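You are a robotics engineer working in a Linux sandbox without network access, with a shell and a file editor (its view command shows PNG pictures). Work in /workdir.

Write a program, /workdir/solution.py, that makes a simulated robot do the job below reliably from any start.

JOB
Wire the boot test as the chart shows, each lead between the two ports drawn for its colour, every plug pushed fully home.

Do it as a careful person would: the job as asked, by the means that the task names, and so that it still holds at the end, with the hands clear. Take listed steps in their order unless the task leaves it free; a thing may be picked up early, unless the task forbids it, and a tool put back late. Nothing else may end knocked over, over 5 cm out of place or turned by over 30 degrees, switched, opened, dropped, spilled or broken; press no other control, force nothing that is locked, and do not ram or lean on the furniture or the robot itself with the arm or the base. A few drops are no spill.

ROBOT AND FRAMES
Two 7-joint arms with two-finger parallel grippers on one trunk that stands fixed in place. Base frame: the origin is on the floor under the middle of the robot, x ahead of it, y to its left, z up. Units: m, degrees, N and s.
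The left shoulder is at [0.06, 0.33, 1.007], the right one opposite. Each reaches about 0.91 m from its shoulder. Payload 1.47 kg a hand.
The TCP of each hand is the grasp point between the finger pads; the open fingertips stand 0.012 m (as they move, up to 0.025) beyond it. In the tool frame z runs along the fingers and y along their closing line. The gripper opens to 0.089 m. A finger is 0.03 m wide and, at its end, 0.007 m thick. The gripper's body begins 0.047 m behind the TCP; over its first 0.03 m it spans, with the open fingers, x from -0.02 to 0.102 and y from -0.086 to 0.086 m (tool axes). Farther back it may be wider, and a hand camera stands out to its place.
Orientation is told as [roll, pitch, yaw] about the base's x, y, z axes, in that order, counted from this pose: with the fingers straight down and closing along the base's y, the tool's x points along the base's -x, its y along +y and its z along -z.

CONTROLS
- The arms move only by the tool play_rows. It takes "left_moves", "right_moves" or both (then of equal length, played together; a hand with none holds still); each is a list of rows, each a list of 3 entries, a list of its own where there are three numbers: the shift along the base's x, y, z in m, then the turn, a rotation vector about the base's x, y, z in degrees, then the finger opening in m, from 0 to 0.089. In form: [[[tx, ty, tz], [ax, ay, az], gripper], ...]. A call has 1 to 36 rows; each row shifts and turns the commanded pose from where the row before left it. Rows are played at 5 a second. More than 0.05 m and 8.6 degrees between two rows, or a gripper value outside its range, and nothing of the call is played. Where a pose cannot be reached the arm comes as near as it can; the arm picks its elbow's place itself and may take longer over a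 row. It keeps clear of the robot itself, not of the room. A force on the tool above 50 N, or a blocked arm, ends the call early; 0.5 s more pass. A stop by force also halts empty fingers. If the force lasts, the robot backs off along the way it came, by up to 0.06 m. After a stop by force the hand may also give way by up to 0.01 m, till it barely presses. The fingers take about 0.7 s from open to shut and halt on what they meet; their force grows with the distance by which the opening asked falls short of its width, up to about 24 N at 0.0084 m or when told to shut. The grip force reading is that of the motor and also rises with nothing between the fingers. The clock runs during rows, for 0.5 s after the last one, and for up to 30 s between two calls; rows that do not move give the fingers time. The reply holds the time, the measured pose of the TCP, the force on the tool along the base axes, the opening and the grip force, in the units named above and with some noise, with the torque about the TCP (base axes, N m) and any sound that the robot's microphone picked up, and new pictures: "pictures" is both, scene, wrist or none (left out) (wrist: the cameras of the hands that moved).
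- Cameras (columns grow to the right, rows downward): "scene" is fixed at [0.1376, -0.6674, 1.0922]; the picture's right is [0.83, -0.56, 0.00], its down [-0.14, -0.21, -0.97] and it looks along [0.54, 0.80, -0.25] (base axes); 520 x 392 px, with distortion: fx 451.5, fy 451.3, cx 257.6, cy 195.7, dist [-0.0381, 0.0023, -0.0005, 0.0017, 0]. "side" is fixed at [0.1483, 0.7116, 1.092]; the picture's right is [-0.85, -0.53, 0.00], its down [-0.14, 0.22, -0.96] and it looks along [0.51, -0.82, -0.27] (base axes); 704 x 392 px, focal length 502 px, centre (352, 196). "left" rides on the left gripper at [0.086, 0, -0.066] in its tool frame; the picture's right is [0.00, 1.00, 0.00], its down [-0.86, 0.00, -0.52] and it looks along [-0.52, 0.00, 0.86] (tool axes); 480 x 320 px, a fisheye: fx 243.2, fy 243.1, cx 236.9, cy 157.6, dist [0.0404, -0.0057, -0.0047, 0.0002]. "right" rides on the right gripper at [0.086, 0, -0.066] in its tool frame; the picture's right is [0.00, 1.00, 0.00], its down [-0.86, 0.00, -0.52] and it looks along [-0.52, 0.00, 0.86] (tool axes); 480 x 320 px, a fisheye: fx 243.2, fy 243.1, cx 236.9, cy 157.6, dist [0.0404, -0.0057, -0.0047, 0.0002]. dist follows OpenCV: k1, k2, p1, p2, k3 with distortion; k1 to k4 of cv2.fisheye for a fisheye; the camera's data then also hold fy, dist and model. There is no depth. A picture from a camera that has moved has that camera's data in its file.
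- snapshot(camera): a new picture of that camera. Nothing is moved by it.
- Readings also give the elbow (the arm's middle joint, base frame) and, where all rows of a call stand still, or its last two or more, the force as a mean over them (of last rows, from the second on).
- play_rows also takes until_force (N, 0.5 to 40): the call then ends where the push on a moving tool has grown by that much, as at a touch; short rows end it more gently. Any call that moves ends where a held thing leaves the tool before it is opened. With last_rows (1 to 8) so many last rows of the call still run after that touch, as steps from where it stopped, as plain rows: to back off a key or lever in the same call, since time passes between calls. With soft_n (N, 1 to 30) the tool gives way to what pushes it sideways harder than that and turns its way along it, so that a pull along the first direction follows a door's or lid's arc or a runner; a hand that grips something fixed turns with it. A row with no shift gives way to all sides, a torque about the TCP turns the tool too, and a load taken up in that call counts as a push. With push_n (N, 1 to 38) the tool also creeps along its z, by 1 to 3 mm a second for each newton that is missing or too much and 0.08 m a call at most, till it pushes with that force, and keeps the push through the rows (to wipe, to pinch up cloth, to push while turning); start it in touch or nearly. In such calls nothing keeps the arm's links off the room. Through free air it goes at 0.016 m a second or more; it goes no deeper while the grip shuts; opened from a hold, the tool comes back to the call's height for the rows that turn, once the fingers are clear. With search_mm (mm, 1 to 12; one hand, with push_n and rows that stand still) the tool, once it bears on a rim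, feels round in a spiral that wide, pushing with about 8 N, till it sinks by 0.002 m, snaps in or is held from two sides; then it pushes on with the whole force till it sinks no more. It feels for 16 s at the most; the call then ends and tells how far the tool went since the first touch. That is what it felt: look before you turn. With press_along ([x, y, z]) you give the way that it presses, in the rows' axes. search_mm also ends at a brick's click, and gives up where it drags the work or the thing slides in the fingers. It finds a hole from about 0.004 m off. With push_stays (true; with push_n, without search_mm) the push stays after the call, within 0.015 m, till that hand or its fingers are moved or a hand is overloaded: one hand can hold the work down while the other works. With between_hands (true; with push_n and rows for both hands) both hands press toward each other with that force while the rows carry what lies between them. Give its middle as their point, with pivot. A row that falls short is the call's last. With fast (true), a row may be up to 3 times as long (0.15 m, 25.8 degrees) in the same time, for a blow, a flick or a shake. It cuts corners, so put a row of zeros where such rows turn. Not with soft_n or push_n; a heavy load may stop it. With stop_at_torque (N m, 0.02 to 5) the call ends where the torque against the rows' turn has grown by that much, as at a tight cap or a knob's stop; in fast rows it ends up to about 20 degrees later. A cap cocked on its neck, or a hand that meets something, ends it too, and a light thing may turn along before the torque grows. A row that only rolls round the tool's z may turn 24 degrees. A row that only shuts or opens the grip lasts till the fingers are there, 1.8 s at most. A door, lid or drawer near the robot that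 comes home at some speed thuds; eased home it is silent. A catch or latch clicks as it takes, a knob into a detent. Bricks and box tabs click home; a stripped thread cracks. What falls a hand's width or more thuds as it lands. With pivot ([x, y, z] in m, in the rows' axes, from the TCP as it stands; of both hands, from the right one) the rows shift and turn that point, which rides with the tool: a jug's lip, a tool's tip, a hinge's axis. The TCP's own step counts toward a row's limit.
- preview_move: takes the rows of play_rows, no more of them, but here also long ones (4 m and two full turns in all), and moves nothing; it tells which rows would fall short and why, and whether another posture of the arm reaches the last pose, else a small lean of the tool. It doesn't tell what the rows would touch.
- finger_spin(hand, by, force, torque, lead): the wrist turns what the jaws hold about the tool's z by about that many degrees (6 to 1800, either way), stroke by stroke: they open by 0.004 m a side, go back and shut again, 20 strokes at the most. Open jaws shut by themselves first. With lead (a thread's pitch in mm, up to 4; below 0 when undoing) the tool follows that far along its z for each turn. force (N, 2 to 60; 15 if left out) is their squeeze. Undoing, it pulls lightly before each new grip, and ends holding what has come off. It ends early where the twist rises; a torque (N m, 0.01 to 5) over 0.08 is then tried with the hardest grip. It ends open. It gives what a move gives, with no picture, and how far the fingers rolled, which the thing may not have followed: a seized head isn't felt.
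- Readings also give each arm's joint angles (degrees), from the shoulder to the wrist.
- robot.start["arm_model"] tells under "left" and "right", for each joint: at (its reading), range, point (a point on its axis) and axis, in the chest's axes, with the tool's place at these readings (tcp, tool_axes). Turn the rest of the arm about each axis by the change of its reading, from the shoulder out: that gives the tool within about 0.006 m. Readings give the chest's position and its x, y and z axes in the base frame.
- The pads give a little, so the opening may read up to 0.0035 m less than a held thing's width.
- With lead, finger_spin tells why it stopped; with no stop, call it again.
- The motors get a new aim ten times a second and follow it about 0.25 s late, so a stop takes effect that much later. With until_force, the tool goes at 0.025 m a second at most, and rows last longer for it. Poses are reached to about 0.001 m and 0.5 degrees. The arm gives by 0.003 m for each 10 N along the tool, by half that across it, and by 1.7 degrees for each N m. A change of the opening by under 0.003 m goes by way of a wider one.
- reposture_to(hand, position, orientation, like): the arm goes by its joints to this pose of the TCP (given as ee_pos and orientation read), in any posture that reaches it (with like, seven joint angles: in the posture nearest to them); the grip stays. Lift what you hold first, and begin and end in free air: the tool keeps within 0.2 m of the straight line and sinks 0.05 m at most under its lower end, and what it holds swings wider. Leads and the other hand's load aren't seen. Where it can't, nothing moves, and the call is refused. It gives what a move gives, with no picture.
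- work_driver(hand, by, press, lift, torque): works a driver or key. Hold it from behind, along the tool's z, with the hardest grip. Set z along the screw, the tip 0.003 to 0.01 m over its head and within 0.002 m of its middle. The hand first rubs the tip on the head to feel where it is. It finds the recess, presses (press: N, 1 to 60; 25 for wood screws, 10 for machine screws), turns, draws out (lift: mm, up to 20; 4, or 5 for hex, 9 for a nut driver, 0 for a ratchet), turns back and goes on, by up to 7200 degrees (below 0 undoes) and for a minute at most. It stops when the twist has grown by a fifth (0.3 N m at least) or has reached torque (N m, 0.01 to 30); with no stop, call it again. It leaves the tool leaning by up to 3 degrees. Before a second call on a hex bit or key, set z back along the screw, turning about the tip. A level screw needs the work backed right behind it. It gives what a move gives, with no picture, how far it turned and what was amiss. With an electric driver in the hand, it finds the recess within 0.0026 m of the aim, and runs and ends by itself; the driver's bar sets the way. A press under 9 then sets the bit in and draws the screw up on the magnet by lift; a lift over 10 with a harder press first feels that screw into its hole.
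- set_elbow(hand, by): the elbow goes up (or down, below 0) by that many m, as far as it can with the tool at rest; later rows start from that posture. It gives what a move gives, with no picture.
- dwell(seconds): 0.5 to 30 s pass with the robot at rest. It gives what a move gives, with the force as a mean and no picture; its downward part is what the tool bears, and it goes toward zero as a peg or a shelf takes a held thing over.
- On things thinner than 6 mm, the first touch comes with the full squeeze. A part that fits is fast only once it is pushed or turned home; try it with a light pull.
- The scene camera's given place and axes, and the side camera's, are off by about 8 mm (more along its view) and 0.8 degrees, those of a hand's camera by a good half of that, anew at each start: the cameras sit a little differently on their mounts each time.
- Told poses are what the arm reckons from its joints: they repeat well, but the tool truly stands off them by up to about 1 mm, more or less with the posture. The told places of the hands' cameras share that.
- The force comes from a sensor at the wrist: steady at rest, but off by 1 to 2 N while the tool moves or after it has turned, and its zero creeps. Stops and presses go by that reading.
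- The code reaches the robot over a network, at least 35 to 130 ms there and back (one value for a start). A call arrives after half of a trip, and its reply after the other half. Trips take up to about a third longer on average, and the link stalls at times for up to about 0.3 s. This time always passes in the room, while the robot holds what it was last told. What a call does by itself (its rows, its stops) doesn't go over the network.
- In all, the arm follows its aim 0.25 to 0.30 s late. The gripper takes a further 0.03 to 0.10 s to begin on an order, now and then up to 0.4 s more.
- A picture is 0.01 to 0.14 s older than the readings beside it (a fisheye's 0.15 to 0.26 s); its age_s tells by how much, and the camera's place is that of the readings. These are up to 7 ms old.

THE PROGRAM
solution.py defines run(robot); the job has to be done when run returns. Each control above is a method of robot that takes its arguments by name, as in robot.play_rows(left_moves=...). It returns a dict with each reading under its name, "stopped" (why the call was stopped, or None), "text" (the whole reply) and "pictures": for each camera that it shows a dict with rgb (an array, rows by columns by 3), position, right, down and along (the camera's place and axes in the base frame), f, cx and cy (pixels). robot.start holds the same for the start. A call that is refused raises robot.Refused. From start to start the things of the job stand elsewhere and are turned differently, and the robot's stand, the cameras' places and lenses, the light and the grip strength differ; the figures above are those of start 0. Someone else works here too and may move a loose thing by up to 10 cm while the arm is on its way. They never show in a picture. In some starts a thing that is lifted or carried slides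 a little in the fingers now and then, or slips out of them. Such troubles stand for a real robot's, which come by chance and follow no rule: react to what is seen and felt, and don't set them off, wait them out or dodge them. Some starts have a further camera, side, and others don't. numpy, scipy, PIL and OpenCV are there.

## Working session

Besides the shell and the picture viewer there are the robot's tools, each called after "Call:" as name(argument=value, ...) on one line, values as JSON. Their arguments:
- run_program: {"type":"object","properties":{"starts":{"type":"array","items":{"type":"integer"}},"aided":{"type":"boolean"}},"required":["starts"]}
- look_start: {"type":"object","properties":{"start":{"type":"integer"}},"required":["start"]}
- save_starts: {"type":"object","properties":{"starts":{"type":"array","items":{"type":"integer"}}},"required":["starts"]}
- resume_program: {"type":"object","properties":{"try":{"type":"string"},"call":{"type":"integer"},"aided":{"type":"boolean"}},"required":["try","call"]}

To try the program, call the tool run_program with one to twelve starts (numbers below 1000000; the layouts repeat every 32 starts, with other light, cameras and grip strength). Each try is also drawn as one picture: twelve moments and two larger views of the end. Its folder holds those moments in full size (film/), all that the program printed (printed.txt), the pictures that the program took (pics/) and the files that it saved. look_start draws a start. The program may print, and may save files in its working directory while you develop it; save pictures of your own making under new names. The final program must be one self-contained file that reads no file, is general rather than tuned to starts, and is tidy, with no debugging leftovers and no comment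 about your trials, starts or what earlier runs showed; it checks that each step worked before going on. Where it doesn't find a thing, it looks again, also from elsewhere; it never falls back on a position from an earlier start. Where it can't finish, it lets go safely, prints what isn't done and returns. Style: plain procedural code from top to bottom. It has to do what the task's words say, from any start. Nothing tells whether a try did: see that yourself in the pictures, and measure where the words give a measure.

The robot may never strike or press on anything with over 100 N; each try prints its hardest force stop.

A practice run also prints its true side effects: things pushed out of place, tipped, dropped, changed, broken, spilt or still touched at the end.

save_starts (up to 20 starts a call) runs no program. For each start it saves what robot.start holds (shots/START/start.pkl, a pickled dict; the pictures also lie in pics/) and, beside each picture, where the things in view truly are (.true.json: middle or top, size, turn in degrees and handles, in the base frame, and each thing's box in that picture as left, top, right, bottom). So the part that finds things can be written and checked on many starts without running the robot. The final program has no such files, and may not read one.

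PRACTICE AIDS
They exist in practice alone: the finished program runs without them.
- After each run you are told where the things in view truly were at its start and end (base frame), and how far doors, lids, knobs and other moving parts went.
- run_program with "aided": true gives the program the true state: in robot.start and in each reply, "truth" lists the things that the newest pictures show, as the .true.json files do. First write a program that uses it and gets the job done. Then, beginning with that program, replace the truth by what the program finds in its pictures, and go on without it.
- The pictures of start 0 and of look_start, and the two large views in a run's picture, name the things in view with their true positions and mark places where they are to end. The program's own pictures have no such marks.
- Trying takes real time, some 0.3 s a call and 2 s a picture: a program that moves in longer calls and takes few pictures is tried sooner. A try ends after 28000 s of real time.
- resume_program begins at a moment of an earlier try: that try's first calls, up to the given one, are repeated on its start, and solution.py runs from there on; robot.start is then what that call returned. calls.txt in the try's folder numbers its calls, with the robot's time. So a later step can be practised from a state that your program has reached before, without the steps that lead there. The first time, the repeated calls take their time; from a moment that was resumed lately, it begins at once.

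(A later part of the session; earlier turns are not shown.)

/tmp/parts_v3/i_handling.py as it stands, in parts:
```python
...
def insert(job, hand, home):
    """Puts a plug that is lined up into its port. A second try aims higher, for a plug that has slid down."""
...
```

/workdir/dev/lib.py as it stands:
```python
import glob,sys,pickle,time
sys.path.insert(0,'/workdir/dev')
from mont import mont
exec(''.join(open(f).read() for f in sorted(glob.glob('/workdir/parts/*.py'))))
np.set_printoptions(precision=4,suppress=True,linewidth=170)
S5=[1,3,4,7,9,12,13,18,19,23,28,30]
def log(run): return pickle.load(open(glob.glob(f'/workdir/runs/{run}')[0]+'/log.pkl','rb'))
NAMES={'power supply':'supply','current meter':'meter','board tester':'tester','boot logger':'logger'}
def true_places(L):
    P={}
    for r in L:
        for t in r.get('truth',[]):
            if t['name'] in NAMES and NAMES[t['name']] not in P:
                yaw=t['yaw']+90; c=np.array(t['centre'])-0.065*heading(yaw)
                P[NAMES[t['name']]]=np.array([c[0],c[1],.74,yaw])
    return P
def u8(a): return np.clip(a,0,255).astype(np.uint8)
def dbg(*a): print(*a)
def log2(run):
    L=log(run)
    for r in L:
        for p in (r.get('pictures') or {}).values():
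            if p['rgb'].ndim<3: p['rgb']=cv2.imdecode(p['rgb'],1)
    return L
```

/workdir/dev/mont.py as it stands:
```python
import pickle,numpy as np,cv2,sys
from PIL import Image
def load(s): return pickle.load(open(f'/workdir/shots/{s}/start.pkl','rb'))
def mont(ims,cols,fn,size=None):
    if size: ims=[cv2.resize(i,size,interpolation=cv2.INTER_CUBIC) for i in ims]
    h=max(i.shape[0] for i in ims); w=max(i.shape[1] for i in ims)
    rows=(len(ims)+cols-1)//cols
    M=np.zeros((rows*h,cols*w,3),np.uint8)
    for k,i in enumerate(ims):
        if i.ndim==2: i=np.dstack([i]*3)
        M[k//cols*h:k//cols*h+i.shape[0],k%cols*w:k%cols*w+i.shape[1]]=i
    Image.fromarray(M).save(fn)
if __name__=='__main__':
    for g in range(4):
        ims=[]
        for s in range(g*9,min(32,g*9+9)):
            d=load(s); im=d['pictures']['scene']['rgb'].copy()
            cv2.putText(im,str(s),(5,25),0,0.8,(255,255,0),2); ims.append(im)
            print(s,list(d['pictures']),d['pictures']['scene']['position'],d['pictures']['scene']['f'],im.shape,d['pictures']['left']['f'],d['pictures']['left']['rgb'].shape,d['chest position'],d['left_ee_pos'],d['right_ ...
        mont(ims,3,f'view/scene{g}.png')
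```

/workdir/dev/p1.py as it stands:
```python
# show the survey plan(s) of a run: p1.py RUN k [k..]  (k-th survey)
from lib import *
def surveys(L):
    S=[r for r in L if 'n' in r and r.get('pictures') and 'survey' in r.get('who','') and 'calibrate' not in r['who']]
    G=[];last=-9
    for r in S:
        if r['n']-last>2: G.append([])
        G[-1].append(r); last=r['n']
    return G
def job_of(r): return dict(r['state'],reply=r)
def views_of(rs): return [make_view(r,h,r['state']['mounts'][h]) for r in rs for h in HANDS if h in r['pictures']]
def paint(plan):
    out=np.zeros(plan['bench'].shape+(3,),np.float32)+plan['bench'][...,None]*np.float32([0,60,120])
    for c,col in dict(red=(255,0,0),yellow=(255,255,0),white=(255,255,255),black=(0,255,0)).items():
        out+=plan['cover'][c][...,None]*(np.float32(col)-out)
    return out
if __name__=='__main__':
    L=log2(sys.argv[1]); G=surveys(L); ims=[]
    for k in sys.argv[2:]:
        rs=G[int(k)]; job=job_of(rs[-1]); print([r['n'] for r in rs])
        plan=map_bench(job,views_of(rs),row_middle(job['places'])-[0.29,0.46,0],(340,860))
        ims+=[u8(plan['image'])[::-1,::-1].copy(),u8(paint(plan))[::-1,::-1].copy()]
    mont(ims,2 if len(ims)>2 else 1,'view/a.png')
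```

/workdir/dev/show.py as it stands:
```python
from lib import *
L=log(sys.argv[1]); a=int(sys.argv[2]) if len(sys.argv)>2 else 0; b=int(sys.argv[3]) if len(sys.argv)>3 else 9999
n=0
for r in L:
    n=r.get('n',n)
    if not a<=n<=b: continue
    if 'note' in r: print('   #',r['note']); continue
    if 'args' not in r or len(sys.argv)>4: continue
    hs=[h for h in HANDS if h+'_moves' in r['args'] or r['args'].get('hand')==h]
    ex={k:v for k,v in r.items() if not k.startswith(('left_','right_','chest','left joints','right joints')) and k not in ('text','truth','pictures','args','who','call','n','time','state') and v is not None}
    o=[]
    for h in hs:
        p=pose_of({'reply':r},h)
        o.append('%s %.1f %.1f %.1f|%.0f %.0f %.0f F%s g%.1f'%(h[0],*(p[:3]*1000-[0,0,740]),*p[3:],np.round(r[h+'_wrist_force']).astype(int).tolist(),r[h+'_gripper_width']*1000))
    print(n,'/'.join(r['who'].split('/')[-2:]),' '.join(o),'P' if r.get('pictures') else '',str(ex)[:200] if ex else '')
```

```bash
cd /workdir; cat parts/i_handling.py parts/j_check.py parts/k_main.py
```

```text
# ---------------------------------------------------------------- handling the leads

def make_way(job, hand, goal):
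    """Takes the other hand, if it is empty, well away from where this one is to go."""
    other = HANDS[1 - HANDS.index(hand)]
    if other not in job["held"] and SIDE[other] * (pose_of(job, other)[1] - goal[1]) < 0.27:
        x, _, z = row_middle(job["places"]) + [-0.13, 0, CRUISE]
        cruise(job, {other: np.array([x, goal[1] + SIDE[other] * 0.29, z, 0, 0, SIDE[other] * 45])})


def release(job, hand):
    """Opens the fingers a little and draws them off the plug."""
    hold = job["held"].pop(hand, None)
    grip(job, hand, hold["shape"]["width"] + 0.01 if hold else 0.026)
    move(job, {hand: backed(pose_of(job, hand), 0.07)}, step=0.02)


def look_closely(job, hand, grasp):
    """Hovers over a grip, higher if the lead has moved or isn't seen; gives the grip as seen from there, or None."""
    for height in (0.065, 0.085, 0.11):
        hover, expected, colour = {hand: backed(grasp["pose"], height)}, grasp["at"], grasp["colour"]
        make_way(job, hand, grasp["pose"])
        job["opening"][hand] = 0.05
        cruise(job, hover)
        plan = map_bench(job, look(job, hover), grasp["pose"][:3] - 0.14, (280, 280), level=0.0065)
        if grasp["shape"] is CABLE:
            dbg("cable", read_plan(plan, distance_to(plan["leads"][colour]), [grasp["pose"]]))
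            return grasp if read_plan(plan, distance_to(plan["leads"][colour]), [grasp["pose"]])[0] < 0.004 else None
        plugs = [plug for plug in find_plugs(plan, colour) if np.linalg.norm(plug["at"] - expected) < 0.03]
        dbg("close", hand, [(p["at"].round(4).tolist(), round(float(p["yaw"]), 1), round(float(p["score"]), 2)) for p in plugs])
        if plugs:
            grasp = grasp_on_plug(job, plan, hand, dict(plugs[0], port=grasp["port"]), True)
            dbg("grasp", grasp and (grasp["pose"][3:].round().tolist(), grasp["lift"], round(grasp["opening"], 3), round(grasp["cost"])))
            if not grasp or np.linalg.norm(grasp["at"] - expected) < 0.008 and abs(grasp["pose"] - hover[hand])[5] < 20:
                return grasp
    return None


def take(job, hand, grasp):
    """Grips a lead that lies on the bench; tells whether it is held well. Rolled fingers press on the bench."""
    missed_at = grasp["at"]
    grasp = look_closely(job, hand, grasp)
    if grasp:
        pose, shape = grasp["pose"], grasp["shape"]
        job["opening"][hand] = grasp["opening"]
        if move(job, {hand: backed(pose, 0.055)}) and move(job, {hand: backed(pose, 0.02)}, step=0.015):
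            press = 0.002 * (shape is CABLE) + 0.00018 * abs(pose[3])
            play(job, {hand: shifted(pose, -press * UP)}, step=0.004, until_force=16)
        landed = np.linalg.norm((pose_of(job, hand) - pose)[:3]) < 0.0035
        dbg("landed", (pose_of(job, hand) - pose)[:3] * 1000)
        if landed and shape["gripped"] < grip(job, hand, 0.0) < shape["width"] + 0.0015:
            pose = pose_of(job, hand)
            offset = tool_axes(*pose[3:]).T @ (grasp["at"] - pose[:3])
            job["held"][hand] = dict(grasp, offset=offset * [1, 0, 1])
            return True
        release(job, hand)
    dbg("MISS", hand)
    job["tried"].append(missed_at)
    return False


def lift_clear(job, under):
    """Lifts a lead by both ends. If it lies under a wired loop, it is first drawn out."""
    height, out = (0.025, 0.205) if under else (0.05, 0.09)
    front = job["places"]["meter"][0] - out
    poses = {hand: pose_of(job, hand) for hand in HANDS}
    goals = {hand: at_height(job, np.append(min(pose[0], front), pose[1:]), height) for hand, pose in poses.items()}
    return raise_hands(job, HANDS, height) and move(job, goals, step=0.02) and raise_hands(job, HANDS, 0.11)


def drag(job, plan, lead, earlier, under):
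    """Takes a lead that one hand holds to a better place; if its ends are close together, plugs that one in."""
    (hand, hold), = job["held"].items()
    span = SPANS[hold["colour"]]
    tails = [plug["at"] for plug in lead["plugs"] if plug["port"] != hold["port"]]
    tail = tails[0] if tails else hold["at"] - span * heading(hold["yaw"])
    if len(open_ports(job, hold["colour"])) == 2 and np.linalg.norm(tail - hold["at"]) > 0.6 * span:
        job["tried"].append(hold["at"])
        goals = berth_for_pull(job, plan, hand, earlier, tail)
        make_way(job, hand, goals[hand])
        if raise_hands(job, [hand], 0.02 if under else 0.05 if hold["shape"] is CABLE else 0.13):
            set_down(job, goals)
    elif raise_hands(job, [hand], 0.07):
        plug_in(job)


def set_down(job, goals):
    """Carries the held plugs level to above their goals, and lays them there."""
    move(job, {hand: shifted(goal, (pose_of(job, hand) - goal)[2] * UP) for hand, goal in goals.items()}, step=0.02)
    move(job, {hand: shifted(goal, 0.018 * UP) for hand, goal in goals.items()}, step=0.02)
    play(job, goals, step=0.004, until_force=8)
    for hand in goals:
        release(job, hand)


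def line_up(job, hand, home):
    """Brings a plug before its port. If the other hand holds the lead's other end, it waits alongside."""
    before = shifted(home, -0.05 * heading(home[5]))
    goals = {hand: before}
    for other, hold in job["held"].items():
        if other != hand:
            apart = max(HANDS_APART, abs(port_point(job, hold["port"])[1] - before[1]))
            beside = np.append(before[:3] + [0, SIDE[other] * apart, 0.03], [0, hold["pitch"], SIDE[other] * 10])
            waits = [beside - [back, 0, 0, 0, lean, 0] for back, lean in ((0.02, 0), (0.04, 8), (0.06, 16))]
            goals[other] = next((wait for wait in waits if in_reach(job, other, wait)), waits[-1])
    make_way(job, hand, before)
    above = {each: shifted(goal, [-0.03, 0, 0.045]) for each, goal in goals.items()}
    return move(job, above, step=0.02) and move(job, goals, step=0.02)


def port_is_ahead(job, view, port):
    """Whether a port shows between the fingers where it is expected."""
    name, right = PORTS[port]
    scores = match_panel(view, name, job["places"][name], (right, PORT_HEIGHT + 2, 6, 10), 0.4, (6, 6))
    score, cell = peak(scores)
    dbg("port", port, float(score), 0.4 * (cell - np.array(scores.shape) // 2))
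    return score > 0.3 and 0.4 * np.abs(cell - np.array(scores.shape) // 2).max() < 3


def push_home(job, hand, home):
    """Feels for the port and pushes the held plug on till it snaps; tells whether the port holds it."""
    ahead, pin = heading(home[5]), job["held"][hand]["shape"]["pin"]
    at_rest = np.array(job["reply"][hand + "_wrist_force"])

    def push():
        return (at_rest - job["reply"][hand + "_wrist_force"]) @ ahead

    def advance(distance):
        play(job, {hand: shifted(pose_of(job, hand), distance * ahead)}, step=0.002)

    job["heard"].discard("snap")
    play(job, {hand: shifted(home, 0.006 * ahead)}, step=0.003, until_force=7)
    touch = pose_of(job, hand)
    for _ in range(12):
        dbg("push", round((home - pose_of(job, hand))[:3] @ ahead * 1000, 1), round(push(), 1), job["heard"])
        if ("snap" in job["heard"] or hand not in job["held"] or push() > 26
                or (pose_of(job, hand) - touch)[:3] @ ahead > pin):
            break
        advance(0.003)
    advance(-0.35 * MM * max(push(), 0))
    if "snap" in job["heard"]:
        return True
    advance(-0.003)
    dbg("NOSNAP", push())
    return push() < -3


def insert(job, hand, home):
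    """Puts a plug that is lined up into its port. A second try aims higher, for a plug that has slid down."""
    hold = job["held"][hand]
    for rise in (0, 0.003):
        aim = shifted(home, rise * UP)
        view, = look(job, {hand: shifted(aim, -(hold["shape"]["pin"] + 0.01) * heading(home[5]))})
        dbg("INHAND", hand, job["held"].get(hand))
        if hand not in job["held"]:
            break
        if not port_is_ahead(job, view, hold["port"]) and job["doubts"].count(hold["port"]) < 2:
            job["doubts"].append(hold["port"])
            dbg("DOUBT")
            break
        job["entered"].add(hold["port"])
        if push_home(job, hand, aim):
            job["wired"].add(hold["port"])
            release(job, hand)
            return True
    move(job, {hand: shifted(pose_of(job, hand), -0.03 * heading(home[5]))}, step=0.008)
    return False


def plug_in(job):
    """Plugs in what the hands hold, as far as they reach its ports and nothing goes amiss."""
    for hand, hold in list(job["held"].items()):
        home = home_pose(job, hand, hold)
        if home is not None and not (hand in job["held"] and line_up(job, hand, home) and insert(job, hand, home)):
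            return


def lay_aside(job, plan, colour, earlier):
    """Lays down what the hands still hold, to be taken afresh."""
    raise_hands(job, job["held"], 0.08)
    if len(job["held"]) == 2:
        set_down(job, berth_for_pair(job, plan, colour, earlier))
    for hand, hold in list(job["held"].items()):
        wish, yaw = pose_of(job, hand)[:3], pose_of(job, hand)[5] - hold["flip"]
        if len(open_ports(job, colour)) == 1:
            # Turned toward its wired end, since the cable springs back.
            wish = port_point(job, hold["port"], 150 if hold["flip"] else 115)
            yaw = -30 if hold["port"] == WIRING[colour][0] else 30
        goals = berth_for_plug(job, plan, hand, wish, yaw)
        make_way(job, hand, goals[hand])
        set_down(job, goals)


def handle(job, plan, colour, lead, earlier):
    """Takes a lead up and wires it; or, if leads are named that come earlier, lays it out of their way."""
    dbg("HANDLE", colour, earlier, "".join(h[0] + "c" * (g["shape"] is CABLE) for h, g in lead["grasps"].items()))
    if not all(take(job, hand, grasp) for hand, grasp in lead["grasps"].items()):
        for hand in list(job["held"]):
            release(job, hand)
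        return
    job["shifts"][colour] += earlier is not None
    under = read_plan(plan, plan["loops"] * 1.0, lead["line"]).any()
    if len(job["held"]) == 1:
        drag(job, plan, lead, earlier or (), under)
    elif job["held"] and lift_clear(job, under) and earlier is None:
        plug_in(job)
    lay_aside(job, plan, colour, earlier or ())


# ---------------------------------------------------------------- checking the ports

def sticking_out(job, plan, colour, port):
    """How far a plug of this colour stands off its home in a port, or None if there is none."""
    outs = np.arange(16, 64)
    points = np.array([[port_point(job, port, out, aside) for aside in range(-13, 14)] for out in outs])
    widths = read_plan(plan, plan["cover"][colour], points).sum(1)
    _, (rear,) = peak(-ndimage.gaussian_filter1d(widths, 1.5, order=1, mode="nearest"))
    dbg("rear", port, round(outs[0] + rear, 1), widths[::4].round())
    if rear < 8 or widths[int(rear) - 8:int(rear) - 2].min() < 6:
        return None
    return (outs[0] + rear) * MM - PLUGS[colour]["length"]


def look_at_ports(job):
    """For each port with a plug of the right colour: how far that stands off its home."""
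    middle = row_middle(job["places"])
    middle[1] = (port_point(job, "supply -")[1] + port_point(job, "logger DATA")[1]) / 2
    views = [view for aside in (0.045, -0.045) for view in look(job, both_hands(middle + [0, aside, 0], *PORT_LOOK))]
    plan = map_bench(job, views, middle - [0.22, 0.35, 0], (240, 700), level=PORT_HEIGHT * MM)
    gaps = {port: sticking_out(job, plan, colour, port)
            for colour in WIRING for port in WIRING[colour] if port in job["entered"]}
    return {port: gap for port, gap in gaps.items() if gap is not None}


def press_again(job, colour, port, gap):
    """Grips a plug that stands in its port, and pushes it home."""
    shape = PLUGS[colour]
    hold = dict(shape=shape, port=port, flip=0, pitch=0, offset=np.array([-GRIP_BACK, 0, -shape["thickness"] / 2]))
    hand = min(HANDS, key=lambda hand: np.linalg.norm(job["shoulders"][hand] - port_point(job, port)))
    home = home_pose(job, hand, hold)
    dbg("PRESS", port, gap)
    if home is None:
        return
    goal = {hand: shifted(home, -gap * heading(home[5]))}
    make_way(job, hand, home)
    job["opening"][hand] = shape["width"] + 0.016
    if cruise(job, goal) and not play(job, goal, step=0.005, until_force=8)["stopped"]:
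        if grip(job, hand, 0.0) > shape["gripped"]:
            job["held"][hand] = hold
            push_home(job, hand, home)
    release(job, hand)


def check_ports(job):
    """Finds anew which ports hold their plugs and presses home any that stand out; gives the ports seen done."""
    gaps, done = look_at_ports(job), set()
    job["wired"] = set(gaps)
    job["heard"].clear()
    for colour, ports in WIRING.items():
        for port in ports:
            if gaps.get(port, 0) > PLUGS[colour]["gap"]:
                press_again(job, colour, port, gaps[port])
            elif port in gaps:
                done.add(port)
    return done


# ---------------------------------------------------------------- the job

def rest(job):
    """Takes the open hands clear of the work, and unwinds an arm whose shoulder has turned far."""
    poses = both_hands(row_middle(job["places"]), *REST)
    raise_hands(job, HANDS, CRUISE - 0.015)
    job["opening"] = dict.fromkeys(HANDS, WIDE_OPEN)
    move(job, poses)
    for hand, pose in poses.items():
        if np.abs(job["reply"][hand + "_joint angles"])[[0, 2]].max() > 70:
            reposture(job, hand, pose)


def wire_up(job):
    """Works till all plugs are seen home or the rounds are used up; gives the ports that are done."""
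    for _ in range(ROUNDS):
        rest(job)
        if job["wired"] == set(PORTS) or job["wired"] != job["entered"] or "pop" in job["heard"] or job["stuck"]:
            if check_ports(job) == set(PORTS):
                return set(PORTS)
            rest(job)
        plan, leads = survey(job)
        colour, earlier = choose_step(job, plan, leads)
        job["stuck"] = 0 if colour else job["stuck"] + 1
        if colour:
            handle(job, plan, colour, leads[colour], earlier)
        elif job["stuck"] < 3:
            job["tried"].clear()
        else:
            break
    rest(job)
    return check_ports(job)


def run(robot):
    start = robot.start
    shoulders = {hand: np.add(start["chest position"], start["arm_model"][hand]["point"][0]) for hand in HANDS}
    job = dict(robot=robot, reply=start, shoulders=shoulders, mounts={hand: np.zeros(6) for hand in HANDS},
               opening=dict.fromkeys(HANDS, WIDE_OPEN), held={}, heard=set(), entered=set(), wired=set(),
               tried=[], doubts=[], shifts=dict.fromkeys(WIRING, 0), stuck=0)
    dbg("JOB", job)
    for hand, pose in both_hands(FIRST_LOOK, 0, 0.2, 0.03, -10, 0).items():
        reposture(job, hand, pose)
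    if not (calibrate(job) or calibrate(job)):
        print("Not done: the instruments were not found, so no lead is wired.")
        return
    done = wire_up(job)
    rest(job)
    missing = [port for port in PORTS if port not in done]
    print("Not done: no plug is home in " + ", ".join(missing) + "." if missing else "All eight plugs are home.")
```

```bash
cd /workdir; python dev/show.py 016_start71 84 160 notes | cut -c1-260
```

```text
   # lead yellow [([-143.0, -82.0], 92, 0.82), ([-87.0, -389.0], -76, 0.89)] {'l': ([-11.0, 0.0], 0, 0, 8), 'r': ([0.0, 0.0], 0, 0, -11)}
   # lead white [([-130.0, 1.0], 91, 0.92), ([-169.0, -314.0], -104, 0.89)] {'l': ([0.0, 0.0], 0, 0, 39), 'r': ([0.0, 0.0], 0, 0, -11)}
   # lead black [([-205.0, 171.0], 90, 0.83), ([-208.0, -306.0], -90, 0.83)] {'l': ([0.0, 0.0], 0, 0, -11), 'r': ([0.0, 0.0], 0, 0, -11)}
   # hinder wb wy yb cross wy
   # HANDLE white None lr
   # close left [([0.5689, -0.0344, 0.7473], 91.8, 0.91)]
   # grasp ([0.0, 0.0, 92.0], 0, 0.029, 39)
   # landed [0.3048, 0.0241, -0.4911]
   # close right [([0.5318, -0.3509, 0.7473], -104.9, 0.92)]
   # grasp ([0.0, 0.0, -105.0], 0, 0.029, -11)
   # landed [0.4197, -0.4114, 0.3087]
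   # inhand right logger DATA [0.0, -0.0, -0.0] [-1.0, -0.1, -0.8] -91.0 90 0.0172
   # port logger DATA 0.9133 [0.7302, -0.9646]
   # push 4.7 -4.2 set()
   # push 4.7 2.1 set()
   # push 4.2 10.5 set()
   # push 0.4 7.8 {'snap'}
   # berth 1.6695 {'left': [0.518, -0.214, 0.741, 0.0, 0.0, -30.0]}
   # lead yellow [([-144.0, -82.0], 90, 0.81), ([-87.0, -390.0], -77, 0.89)] {'l': ([0.0, 0.0], 0, 0, -11), 'r': ([0.0, 0.0], 0, 0, -11)}
   # lead white [([-180.0, -174.0], -4, 0.82)] {'r': ([0.0, 0.0], 0, 0, -11)}
   # lead black [([-205.0, 172.0], 91, 0.83), ([-208.0, -306.0], -90, 0.82)] {'l': ([0.0, 0.0], 0, 0, -11), 'r': ([0.0, 0.0], 0, 0, -11)}
   # hinder wb yb yw cross yw wb
   # HANDLE white None r
   # close right [([0.5223, -0.2127, 0.7473], -2.5, 0.94)]
   # grasp ([0.0, 0.0, -2.0], 0, 0.029, -11)
   # landed [0.7471, -0.448, 0.3092]
   # MISS right
   # lead yellow [([-144.0, -82.0], 90, 0.81), ([-87.0, -390.0], -77, 0.89)] {'l': ([0.0, 0.0], 0, 0, -11), 'r': ([0.0, 0.0], 0, 0, -11)}
   # lead white [([-180.0, -173.0], -2, 0.82)] {'r': ([0.0, 0.0], 0, 0, -11)}
   # lead black [([-205.0, 171.0], 91, 0.84), ([-208.0, -306.0], -91, 0.82)] {'l': ([0.0, 0.0], 0, 0, -11), 'r': ([0.0, 0.0], 0, 0, -11)}
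   # hinder wb yb yw cross yw wb
   # HANDLE white None r
   # close right [([0.5216, -0.2117, 0.7473], -0.8, 0.93)]
   # grasp ([0.0, 0.0, -1.0], 0, 0.029, -11)
   # landed [0.5642, -0.4359, 0.2087]
   # MISS right
   # lead yellow [([-143.0, -82.0], 90, 0.82), ([-87.0, -390.0], -77, 0.89)] {'l': ([0.0, 0.0], 0, 0, -11), 'r': ([0.0, 0.0], 0, 0, -11)}
   # lead white [([-180.0, -173.0], 0, 0.82)] {'r': ([0.0, 0.0], 0, 0, -11)}
   # lead black [([-205.0, 172.0], 91, 0.82), ([-208.0, -306.0], -91, 0.83)] {'l': ([0.0, 0.0], 0, 0, -11), 'r': ([0.0, 0.0], 0, 0, -11)}
   # hinder wb yb yw cross yw wb
   # HANDLE white None r
   # close right [([0.5212, -0.2111, 0.7473], 0.0, 0.94)]
   # grasp ([0.0, 0.0, 0.0], 0, 0.029, -11)
   # landed [0.712, -0.1912, 0.0089]
   # MISS right
   # lead yellow [([-144.0, -82.0], 90, 0.81), ([-87.0, -390.0], -77, 0.89)] {'l': ([0.0, 0.0], 0, 0, -11), 'r': ([0.0, 0.0], 0, 0, -11)}
   # lead white [([-181.0, -171.0], -1, 0.82)] {}
   # lead black [([-204.0, 171.0], 91, 0.84), ([-208.0, -306.0], -91, 0.82)] {'l': ([0.0, 0.0], 0, 0, -11), 'r': ([0.0, 0.0], 0, 0, -11)}
   # hinder wb yb yw cross yw wb
   # HANDLE yellow ('white',) lr
   # close left [([0.5559, -0.1169, 0.7473], 89.9, 0.86)]
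   # grasp ([0.0, 0.0, 90.0], 0, 0.026, -11)
```

```bash
cd /workdir; cat dev/spy.py; cat dev/show.py; cat dev/p3.py; cat dev/build.sh
```

```text
# ---- dev wrapper
import pickle as _pk, traceback as _tb, time as _time
_run = run
_LOG = []
_J = {}
def dbg(*a):
    if a[0] == "JOB": _J['job'] = a[1]; return
    if a[0] == "INHAND":
        job, hand, h = _J['job'], a[1], a[2]
        r = [r for r in _LOG if 'n' in r][-1]
        T = [t for t in r.get('truth') or [] if h and t['name'] == h['colour'] + ' plug']
        if not T: return
        p = pose_of(job, hand); e = p[:3] + tool_axes(*p[3:]) @ h['offset'] + heading(p[5]) * PLUGS[h['colour']]['pin'] / 2
        t = min(T, key=lambda t: np.linalg.norm(t['centre'] - e))
        a = ('inhand', hand, h['port'], p[3:].round(), ((t['centre'] - e) * 1000).round(1), t.get('yaw'), t.get('tilt'), r[hand + '_gripper_width'])
    _LOG.append(dict(note=" ".join(str(np.round(x, 4).tolist()) if isinstance(x, (np.ndarray, float)) else str(x) for x in a)))
class _Spy:
    def __init__(s, r):
        s._r = r; s.Refused = r.Refused; s.n = 0
        s.start = {k: v for k, v in r.start.items() if k != 'truth'}
        _LOG.append(dict(r.start, call='start', n=0))
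    def __getattr__(s, name):
        def f(**kw):
            who = '/'.join(x.name for x in _tb.extract_stack()[:-1] if x.filename == __file__ and x.name not in ('run', 'play'))
            try:
                r = getattr(s._r, name)(**kw)
            except s.Refused as e:
                dbg('REFUSED', name, who, e); raise
            s.n += 1
            _LOG.append(dict(r, call=name, who=who, n=s.n, args={k: v for k, v in kw.items()}, state=_pk.loads(_pk.dumps({k: v for k, v in _J.get('job', {}).items() if k not in ('robot', 'reply')}))))
            return {k: v for k, v in r.items() if k != 'truth'}
        return f
def run(robot):
    t = _time.process_time()
    try:
        _run(_Spy(robot))
    finally:
        for r in _LOG:
            if r.get('pictures'):
                r['pictures'] = {c: dict(p, rgb=cv2.imencode('.png', np.asarray(p['rgb'], np.uint8))[1]) for c, p in r['pictures'].items()}
        dbg('cpu', _time.process_time() - t)
        _pk.dump(_LOG, open('log.pkl', 'wb'))
from lib import *
L=log(sys.argv[1]); a=int(sys.argv[2]) if len(sys.argv)>2 else 0; b=int(sys.argv[3]) if len(sys.argv)>3 else 9999
n=0
for r in L:
    n=r.get('n',n)
    if not a<=n<=b: continue
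    if 'note' in r: print('   #',r['note']); continue
    if 'args' not in r or len(sys.argv)>4: continue
    hs=[h for h in HANDS if h+'_moves' in r['args'] or r['args'].get('hand')==h]
    ex={k:v for k,v in r.items() if not k.startswith(('left_','right_','chest','left joints','right joints')) and k not in ('text','truth','pictures','args','who','call','n','time','state') and v is not None}
    o=[]
    for h in hs:
        p=pose_of({'reply':r},h)
        o.append('%s %.1f %.1f %.1f|%.0f %.0f %.0f F%s g%.1f'%(h[0],*(p[:3]*1000-[0,0,740]),*p[3:],np.round(r[h+'_wrist_force']).astype(int).tolist(),r[h+'_gripper_width']*1000))
    print(n,'/'.join(r['who'].split('/')[-2:]),' '.join(o),'P' if r.get('pictures') else '',str(ex)[:200] if ex else '')
# p3.py RUN:k ... survey plans (image only, with loops outline)
from p1 import *
ims=[]
for a in sys.argv[1:]:
    run,k=a.split(':'); rs=surveys(log2(run))[int(k)]; job=job_of(rs[-1])
    plan=map_bench(job,views_of(rs[-2:]),row_middle(job['places'])-[0.29,0.42,0],(320,800))
    im=u8(plan['image'])[::-1,::-1].copy(); cv2.putText(im,a+' n%d'%rs[-1]['n'],(4,16),0,.5,(255,255,0),1); ims.append(im)
mont(ims,2,'/workdir/view/a.png')
#!/bin/bash
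# dev build: parts + spy wrapper.  "final": strip dbg lines, no wrapper
cd /workdir
if [ "$1" = final ]; then cat parts/*.py | grep -v '^ *dbg(' > solution.py; else cat parts/*.py dev/spy.py > solution.py; fi
python -c "import ast;ast.parse(open('solution.py').read())"; wc -l solution.py
```

```bash
cd /workdir; python dev/show.py 016_start71 110 130 | cut -c1-260; python dev/show.py 016_start76 77 92 | cut -c1-260
```

```text
110 raise_hands/move l 589.3 -160.1 81.1|0 -8 10 F[0, 0, 0] g16.8  
   # berth 1.6695 {'left': [0.518, -0.214, 0.741, 0.0, 0.0, -30.0]}
111 cruise/move r 569.6 -503.5 125.9|0 -0 -45 F[0, 0, 0] g26.8  
112 set_down/move l 517.8 -213.4 80.6|0 0 -30 F[0, 0, 1] g17.2  
113 set_down/move l 517.7 -213.1 19.4|0 0 -30 F[0, 0, 1] g17.2  
114 lay_aside/set_down l 517.7 -213.7 2.0|-0 -0 -30 F[0, 0, 0] g17.2  
115 release/grip l 517.7 -213.7 2.0|-0 -0 -30 F[0, 0, 0] g27.2  
116 release/move l 517.2 -213.4 71.5|-0 -0 -30 F[0, 0, 0] g26.8  
117 raise_hands/move l 516.9 -213.8 110.7|-0 -0 -30 F[0, 0, 0] g26.8  
118 rest/move l 600.0 42.9 170.6|0 12 20 F[0, 0, 0] g88.8 r 600.1 -357.0 170.6|0 12 -20 F[0, 0, 0] g88.8  
119 look/move l 574.9 -52.0 110.8|0 8 -0 F[1, 0, 0] g88.8 r 574.7 -261.6 110.8|-0 8 0 F[0, 0, 0] g88.8 P 
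120 look/move l 575.0 92.5 110.9|0 8 20 F[0, 0, 0] g88.8 r 575.1 -407.2 110.4|0 8 -20 F[0, 0, 0] g88.8 P 
   # lead yellow [([-144.0, -82.0], 90, 0.81), ([-87.0, -390.0], -77, 0.89)] {'l': ([0.0, 0.0], 0, 0, -11), 'r': ([0.0, 0.0], 0, 0, -11)}
   # lead white [([-180.0, -174.0], -4, 0.82)] {'r': ([0.0, 0.0], 0, 0, -11)}
   # lead black [([-205.0, 172.0], 91, 0.83), ([-208.0, -306.0], -90, 0.82)] {'l': ([0.0, 0.0], 0, 0, -11), 'r': ([0.0, 0.0], 0, 0, -11)}
   # hinder wb yb yw cross yw wb
   # HANDLE white None r
121 cruise/move r 512.2 -211.3 125.7|-0 0 -4 F[0, 0, 0] g49.7  
122 look/move r 512.8 -210.0 65.9|0 0 -4 F[0, 0, 0] g49.7 P 
   # close right [([0.5223, -0.2127, 0.7473], -2.5, 0.94)]
   # grasp ([0.0, 0.0, -2.0], 0, 0.029, -11)
123 take/move r 515.6 -212.4 55.8|-0 -0 -2 F[0, 0, 0] g28.9  
124 take/move r 514.6 -212.3 20.4|-0 -0 -3 F[0, 0, 0] g28.9  
125 <genexpr>/take r 516.1 -212.9 1.1|0 -0 -2 F[0, 0, 0] g28.9  
   # landed [0.7471, -0.448, 0.3092]
126 take/grip r 516.1 -212.9 1.2|0 -0 -2 F[0, 0, 0] g18.9  
127 release/grip r 516.1 -212.9 1.2|0 -0 -2 F[0, 0, 0] g26.0  
128 release/move r 515.2 -213.0 71.5|0 -0 -2 F[0, 0, 0] g26.0  
   # MISS right
129 raise_hands/move r 515.1 -213.5 110.7|0 -0 -2 F[0, 0, 0] g26.0  
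130 rest/move l 599.5 43.0 170.4|0 12 20 F[0, 0, 0] g88.8 r 600.1 -356.2 170.4|0 12 -20 F[0, 0, 0] g88.8  
77 look/move l 575.1 191.3 109.4|-0 8 20 F[0, 0, 0] g88.7 r 575.5 -309.0 108.7|0 8 -20 F[0, 1, 0] g88.7 P 
   # lead red [([-182.0, 152.0], 88, 0.81), ([-183.0, -162.0], -92, 0.83)] {'l': ([0.0, 0.0], 0, 0, -11), 'r': ([0.0, 0.0], 0, 0, -11)}
   # lead white [([-93.0, 56.0], 99, 0.92), ([-52.0, -257.0], -74, 0.95)] {'l': ([11.0, 0.0], 0, 0, 58), 'r': ([11.0, 0.0], 0, 0, 8)}
   # lead black [([-117.0, 118.0], 89, 0.75), ([-135.0, -355.0], -91, 0.78)] {'l': ([0.0, 0.0], 0, 0, -11), 'r': ([0.0, 0.0], 0, 0, -11)}
   # hinder br wb wr cross 
   # HANDLE white None lr
78 cruise/move l 620.2 112.0 123.7|11 -0 99 F[0, -1, 0] g50.0  
79 look/move l 620.8 112.0 65.5|11 0 100 F[1, -1, 0] g50.0 P 
   # close left [([0.6069, 0.1175, 0.7453], 98.4, 0.87)]
   # grasp ([11.0, 0.0, 98.0], 0, 0.024, 58)
80 take/move l 618.1 112.1 56.6|11 0 98 F[0, -1, 0] g23.9  
81 take/move l 612.0 111.3 22.5|11 -0 99 F[0, 0, 0] g23.9  
82 <genexpr>/take l 608.6 110.6 3.2|11 -0 98 F[0, 1, 4] g23.9  
   # landed [0.8274, 0.0494, 0.781]
83 take/grip l 608.4 110.4 3.1|11 0 98 F[0, 1, 4] g17.7  
84 cruise/move r 634.5 -192.7 124.1|11 0 -74 F[1, 0, 0] g50.0  
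85 look/move r 634.8 -193.2 66.1|11 0 -74 F[1, 1, 0] g50.0 P 
   # close right [([0.6494, -0.1972, 0.7453], -78.7, 0.93)]
   # grasp None
   # MISS right
86 release/grip l 608.7 109.8 3.5|11 1 98 F[-1, -1, 2] g27.2  
87 release/move l 620.7 113.1 69.1|11 0 98 F[0, 0, 0] g27.2  
88 raise_hands/move l 620.9 113.1 109.1|11 0 98 F[0, 0, 0] g27.2 r 634.7 -193.3 108.4|11 0 -74 F[1, 0, -1] g50.0  
89 rest/move l 600.3 140.6 168.6|-0 12 20 F[0, 0, 0] g88.7 r 600.3 -259.5 169.3|0 12 -20 F[0, 1, 0] g88.7  
90 look/move l 575.4 46.1 109.1|0 8 0 F[0, 0, 0] g88.7 r 575.4 -163.3 108.9|0 8 0 F[0, 0, 0] g88.7 P 
91 look/move l 575.0 191.2 109.0|-0 8 20 F[0, 0, 0] g88.7 r 574.9 -309.5 108.8|-0 8 -20 F[0, 1, 0] g88.7 P 
   # lead red [([-182.0, 152.0], 88, 0.82), ([-183.0, -162.0], -92, 0.83)] {'l': ([0.0, 0.0], 0, 0, -11), 'r': ([0.0, 0.0], 0, 0, -11)}
   # lead white [([-92.0, 55.0], 101, 0.92), ([-51.0, -259.0], -74, 0.94)] {'l': ([6.0, 0.0], 0, 0, 52), 'r': ([11.0, 0.0], 0, 0, 13)}
   # lead black [([-117.0, 118.0], 90, 0.74), ([-135.0, -355.0], -91, 0.79)] {'l': ([0.0, 0.0], 0, 0, -11), 'r': ([0.0, 0.0], 0, 0, -11)}
   # hinder br wb wr cross 
   # HANDLE white None lr
92 cruise/move l 615.4 110.3 123.5|6 -0 101 F[0, 0, 0] g50.0  
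```

```bash
cd /workdir/dev; python p3.py 016_start71:2 016_start71:3 016_start71:6 016_start71:7 016_start76:2 016_start76:3; cat lib.py | head -80
```

```text
import glob,sys,pickle,time
sys.path.insert(0,'/workdir/dev')
from mont import mont
exec(''.join(open(f).read() for f in sorted(glob.glob('/workdir/parts/*.py'))))
np.set_printoptions(precision=4,suppress=True,linewidth=170)
S5=[1,3,4,7,9,12,13,18,19,23,28,30]
def log(run): return pickle.load(open(glob.glob(f'/workdir/runs/{run}')[0]+'/log.pkl','rb'))
NAMES={'power supply':'supply','current meter':'meter','board tester':'tester','boot logger':'logger'}
def true_places(L):
    P={}
    for r in L:
        for t in r.get('truth',[]):
            if t['name'] in NAMES and NAMES[t['name']] not in P:
                yaw=t['yaw']+90; c=np.array(t['centre'])-0.065*heading(yaw)
                P[NAMES[t['name']]]=np.array([c[0],c[1],.74,yaw])
    return P
def u8(a): return np.clip(a,0,255).astype(np.uint8)
def dbg(*a): print(*a)
def log2(run):
    L=log(run)
    for r in L:
        for p in (r.get('pictures') or {}).values():
            if p['rgb'].ndim<3: p['rgb']=cv2.imdecode(p['rgb'],1)
    return L
```

View /workdir/view/a.png

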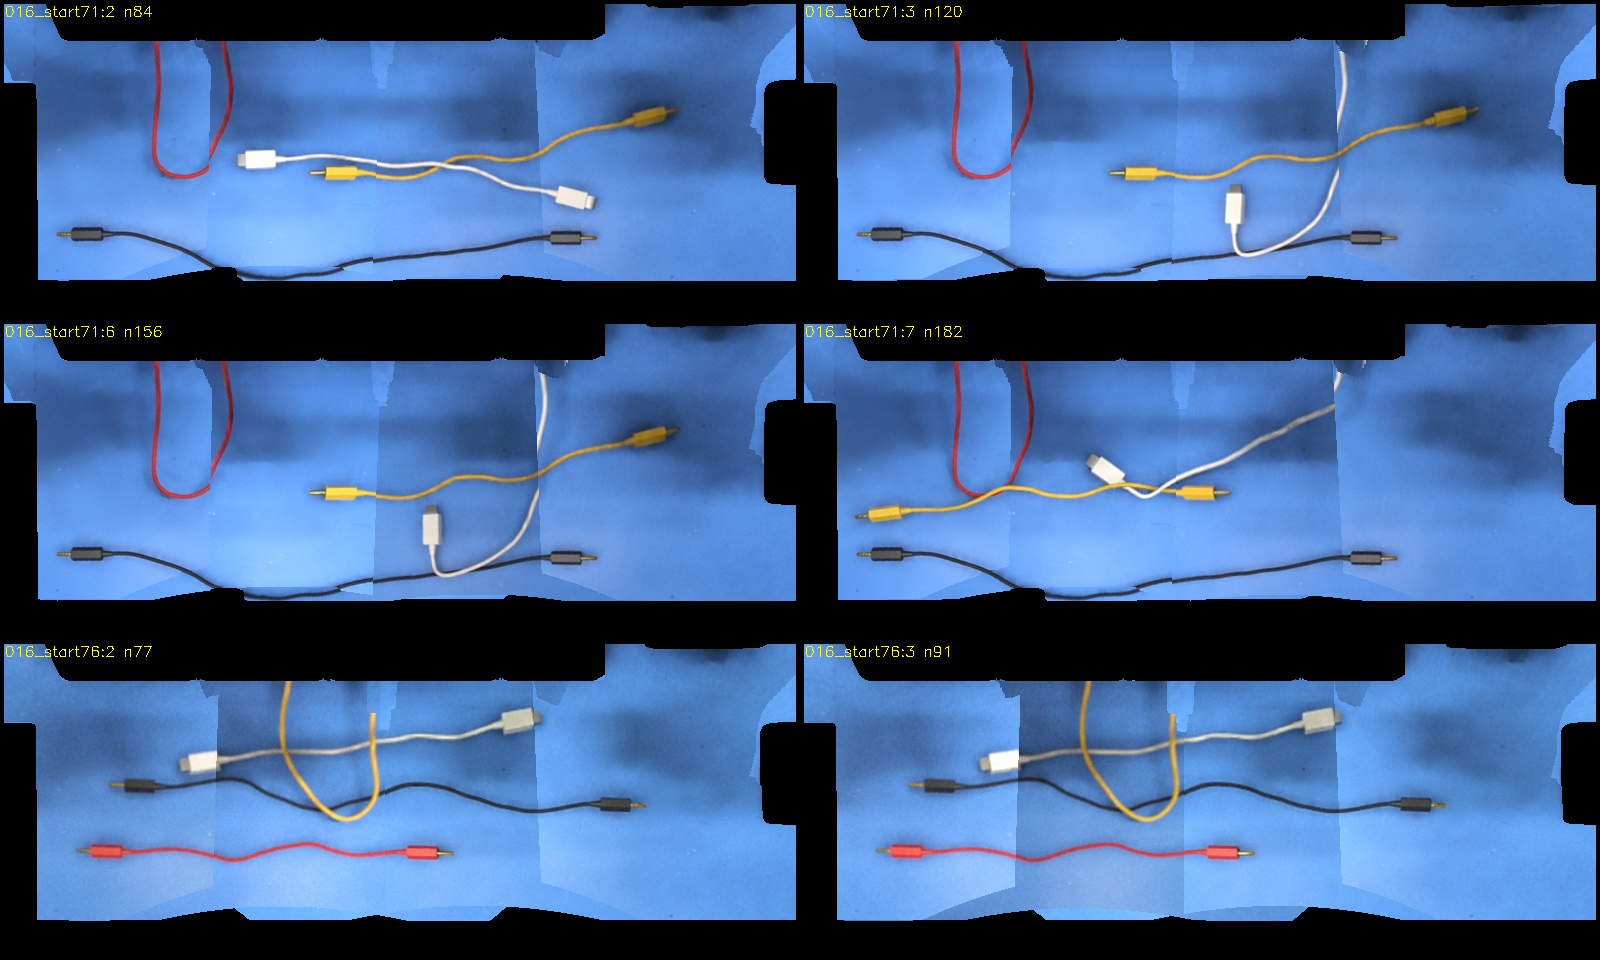

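```bash
cd /workdir/dev; cat > w1.py <<'E'
# w1.py RUN colour n.. : truth of plugs
from lib import *
L=log(sys.argv[1])
for r in L:
    if r.get('n') in map(int,sys.argv[3:]):
        print(r['n'],[(np.round(np.array(t['centre'])*1000).tolist(),{k:v for k,v in t.items() if k in('yaw','tilt','roll','size')}) for t in r.get('truth') or [] if t['name']==sys.argv[2]+' plug'])
E
python w1.py 016_start71 white 84 110 113 114 115 116 120 122 125 126 127 128 138 150; python - <<'E'
import sys; sys.path.insert(0,'/workdir/dev')
from lib import *
L=log('016_start71')
r=[r for r in L if r.get('n')==126][0]
print([t for t in r['truth'] if 'white' in t['name']])
E
```

```text
84 [([569.0, -34.0, 744.0], {'size': [0.017, 0.009, 0.039], 'yaw': 2.0, 'tilt': 90}), ([531.0, -355.0, 744.0], {'size': [0.017, 0.009, 0.039], 'yaw': 165.0, 'tilt': 90})]
110 [([596.0, -160.0, 826.0], {'size': [0.017, 0.009, 0.039], 'yaw': -80.0, 'tilt': 98}), ([689.0, -331.0, 782.0], {'size': [0.017, 0.009, 0.039], 'yaw': -91.0, 'tilt': 90})]
113 [([524.0, -218.0, 764.0], {'size': [0.017, 0.009, 0.039], 'yaw': -120.0, 'tilt': 90}), ([689.0, -331.0, 782.0], {'size': [0.017, 0.009, 0.039], 'yaw': -91.0, 'tilt': 90})]
114 [([524.0, -218.0, 746.0], {'size': [0.017, 0.009, 0.039], 'yaw': -120.0, 'tilt': 90}), ([689.0, -331.0, 782.0], {'size': [0.017, 0.009, 0.039], 'yaw': -91.0, 'tilt': 90})]
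115 [([526.0, -217.0, 747.0], {'size': [0.017, 0.009, 0.039], 'yaw': -101.0, 'tilt': 89}), ([689.0, -331.0, 782.0], {'size': [0.017, 0.009, 0.039], 'yaw': -91.0, 'tilt': 90})]
116 [([526.0, -214.0, 747.0], {'size': [0.017, 0.009, 0.039], 'yaw': -92.0, 'tilt': 89}), ([689.0, -331.0, 782.0], {'size': [0.017, 0.009, 0.039], 'yaw': -91.0, 'tilt': 90})]
120 [([526.0, -214.0, 747.0], {'size': [0.017, 0.009, 0.039], 'yaw': -92.0, 'tilt': 89}), ([689.0, -331.0, 782.0], {'size': [0.017, 0.009, 0.039], 'yaw': -91.0, 'tilt': 90})]
122 [([526.0, -214.0, 747.0], {'size': [0.017, 0.009, 0.039], 'yaw': -92.0, 'tilt': 89}), ([689.0, -331.0, 782.0], {'size': [0.017, 0.009, 0.039], 'yaw': -91.0, 'tilt': 90})]
125 [([526.0, -214.0, 747.0], {'size': [0.017, 0.009, 0.039], 'yaw': -92.0, 'tilt': 89}), ([689.0, -331.0, 782.0], {'size': [0.017, 0.009, 0.039], 'yaw': -91.0, 'tilt': 90})]
126 [([526.0, -213.0, 747.0], {'size': [0.017, 0.009, 0.039], 'yaw': -92.0, 'tilt': 89}), ([689.0, -331.0, 782.0], {'size': [0.017, 0.009, 0.039], 'yaw': -91.0, 'tilt': 90})]
127 [([526.0, -213.0, 747.0], {'size': [0.017, 0.009, 0.039], 'yaw': -92.0, 'tilt': 89}), ([689.0, -331.0, 782.0], {'size': [0.017, 0.009, 0.039], 'yaw': -91.0, 'tilt': 90})]
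128 [([526.0, -213.0, 747.0], {'size': [0.017, 0.009, 0.039], 'yaw': -92.0, 'tilt': 89}), ([689.0, -331.0, 782.0], {'size': [0.017, 0.009, 0.039], 'yaw': -91.0, 'tilt': 90})]
138 [([525.0, -212.0, 747.0], {'size': [0.017, 0.009, 0.039], 'yaw': -91.0, 'tilt': 90}), ([689.0, -331.0, 782.0], {'size': [0.017, 0.009, 0.039], 'yaw': -91.0, 'tilt': 90})]
150 [([525.0, -211.0, 747.0], {'size': [0.017, 0.009, 0.039], 'yaw': -90.0, 'tilt': 89}), ([689.0, -331.0, 782.0], {'size': [0.017, 0.009, 0.039], 'yaw': -91.0, 'tilt': 90})]
[{'name': 'white lead', 'centre': [0.546, -0.29, 0.759], 'corners': [[0.662, -0.33, 0.782], [0.484, -0.213, 0.746], [0.475, -0.228, 0.746], [0.662, -0.33, 0.782]], 'top_z': 0.782}, {'name': 'white plug', 'centre': [0.526, -0.213, 0.747], 'size': [0.017, 0.009, 0.039], 'yaw': -92.0, 'tilt': 89, 'foot_top_z': [0.74, 0.753]}, {'name': 'white plug', 'centre': [0.689, -0.331, 0.782], 'size': [0.017, 0.009, 0.039], 'yaw': -91.0, 'tilt': 90, 'foot_top_z': [0.777, 0.787]}]
```

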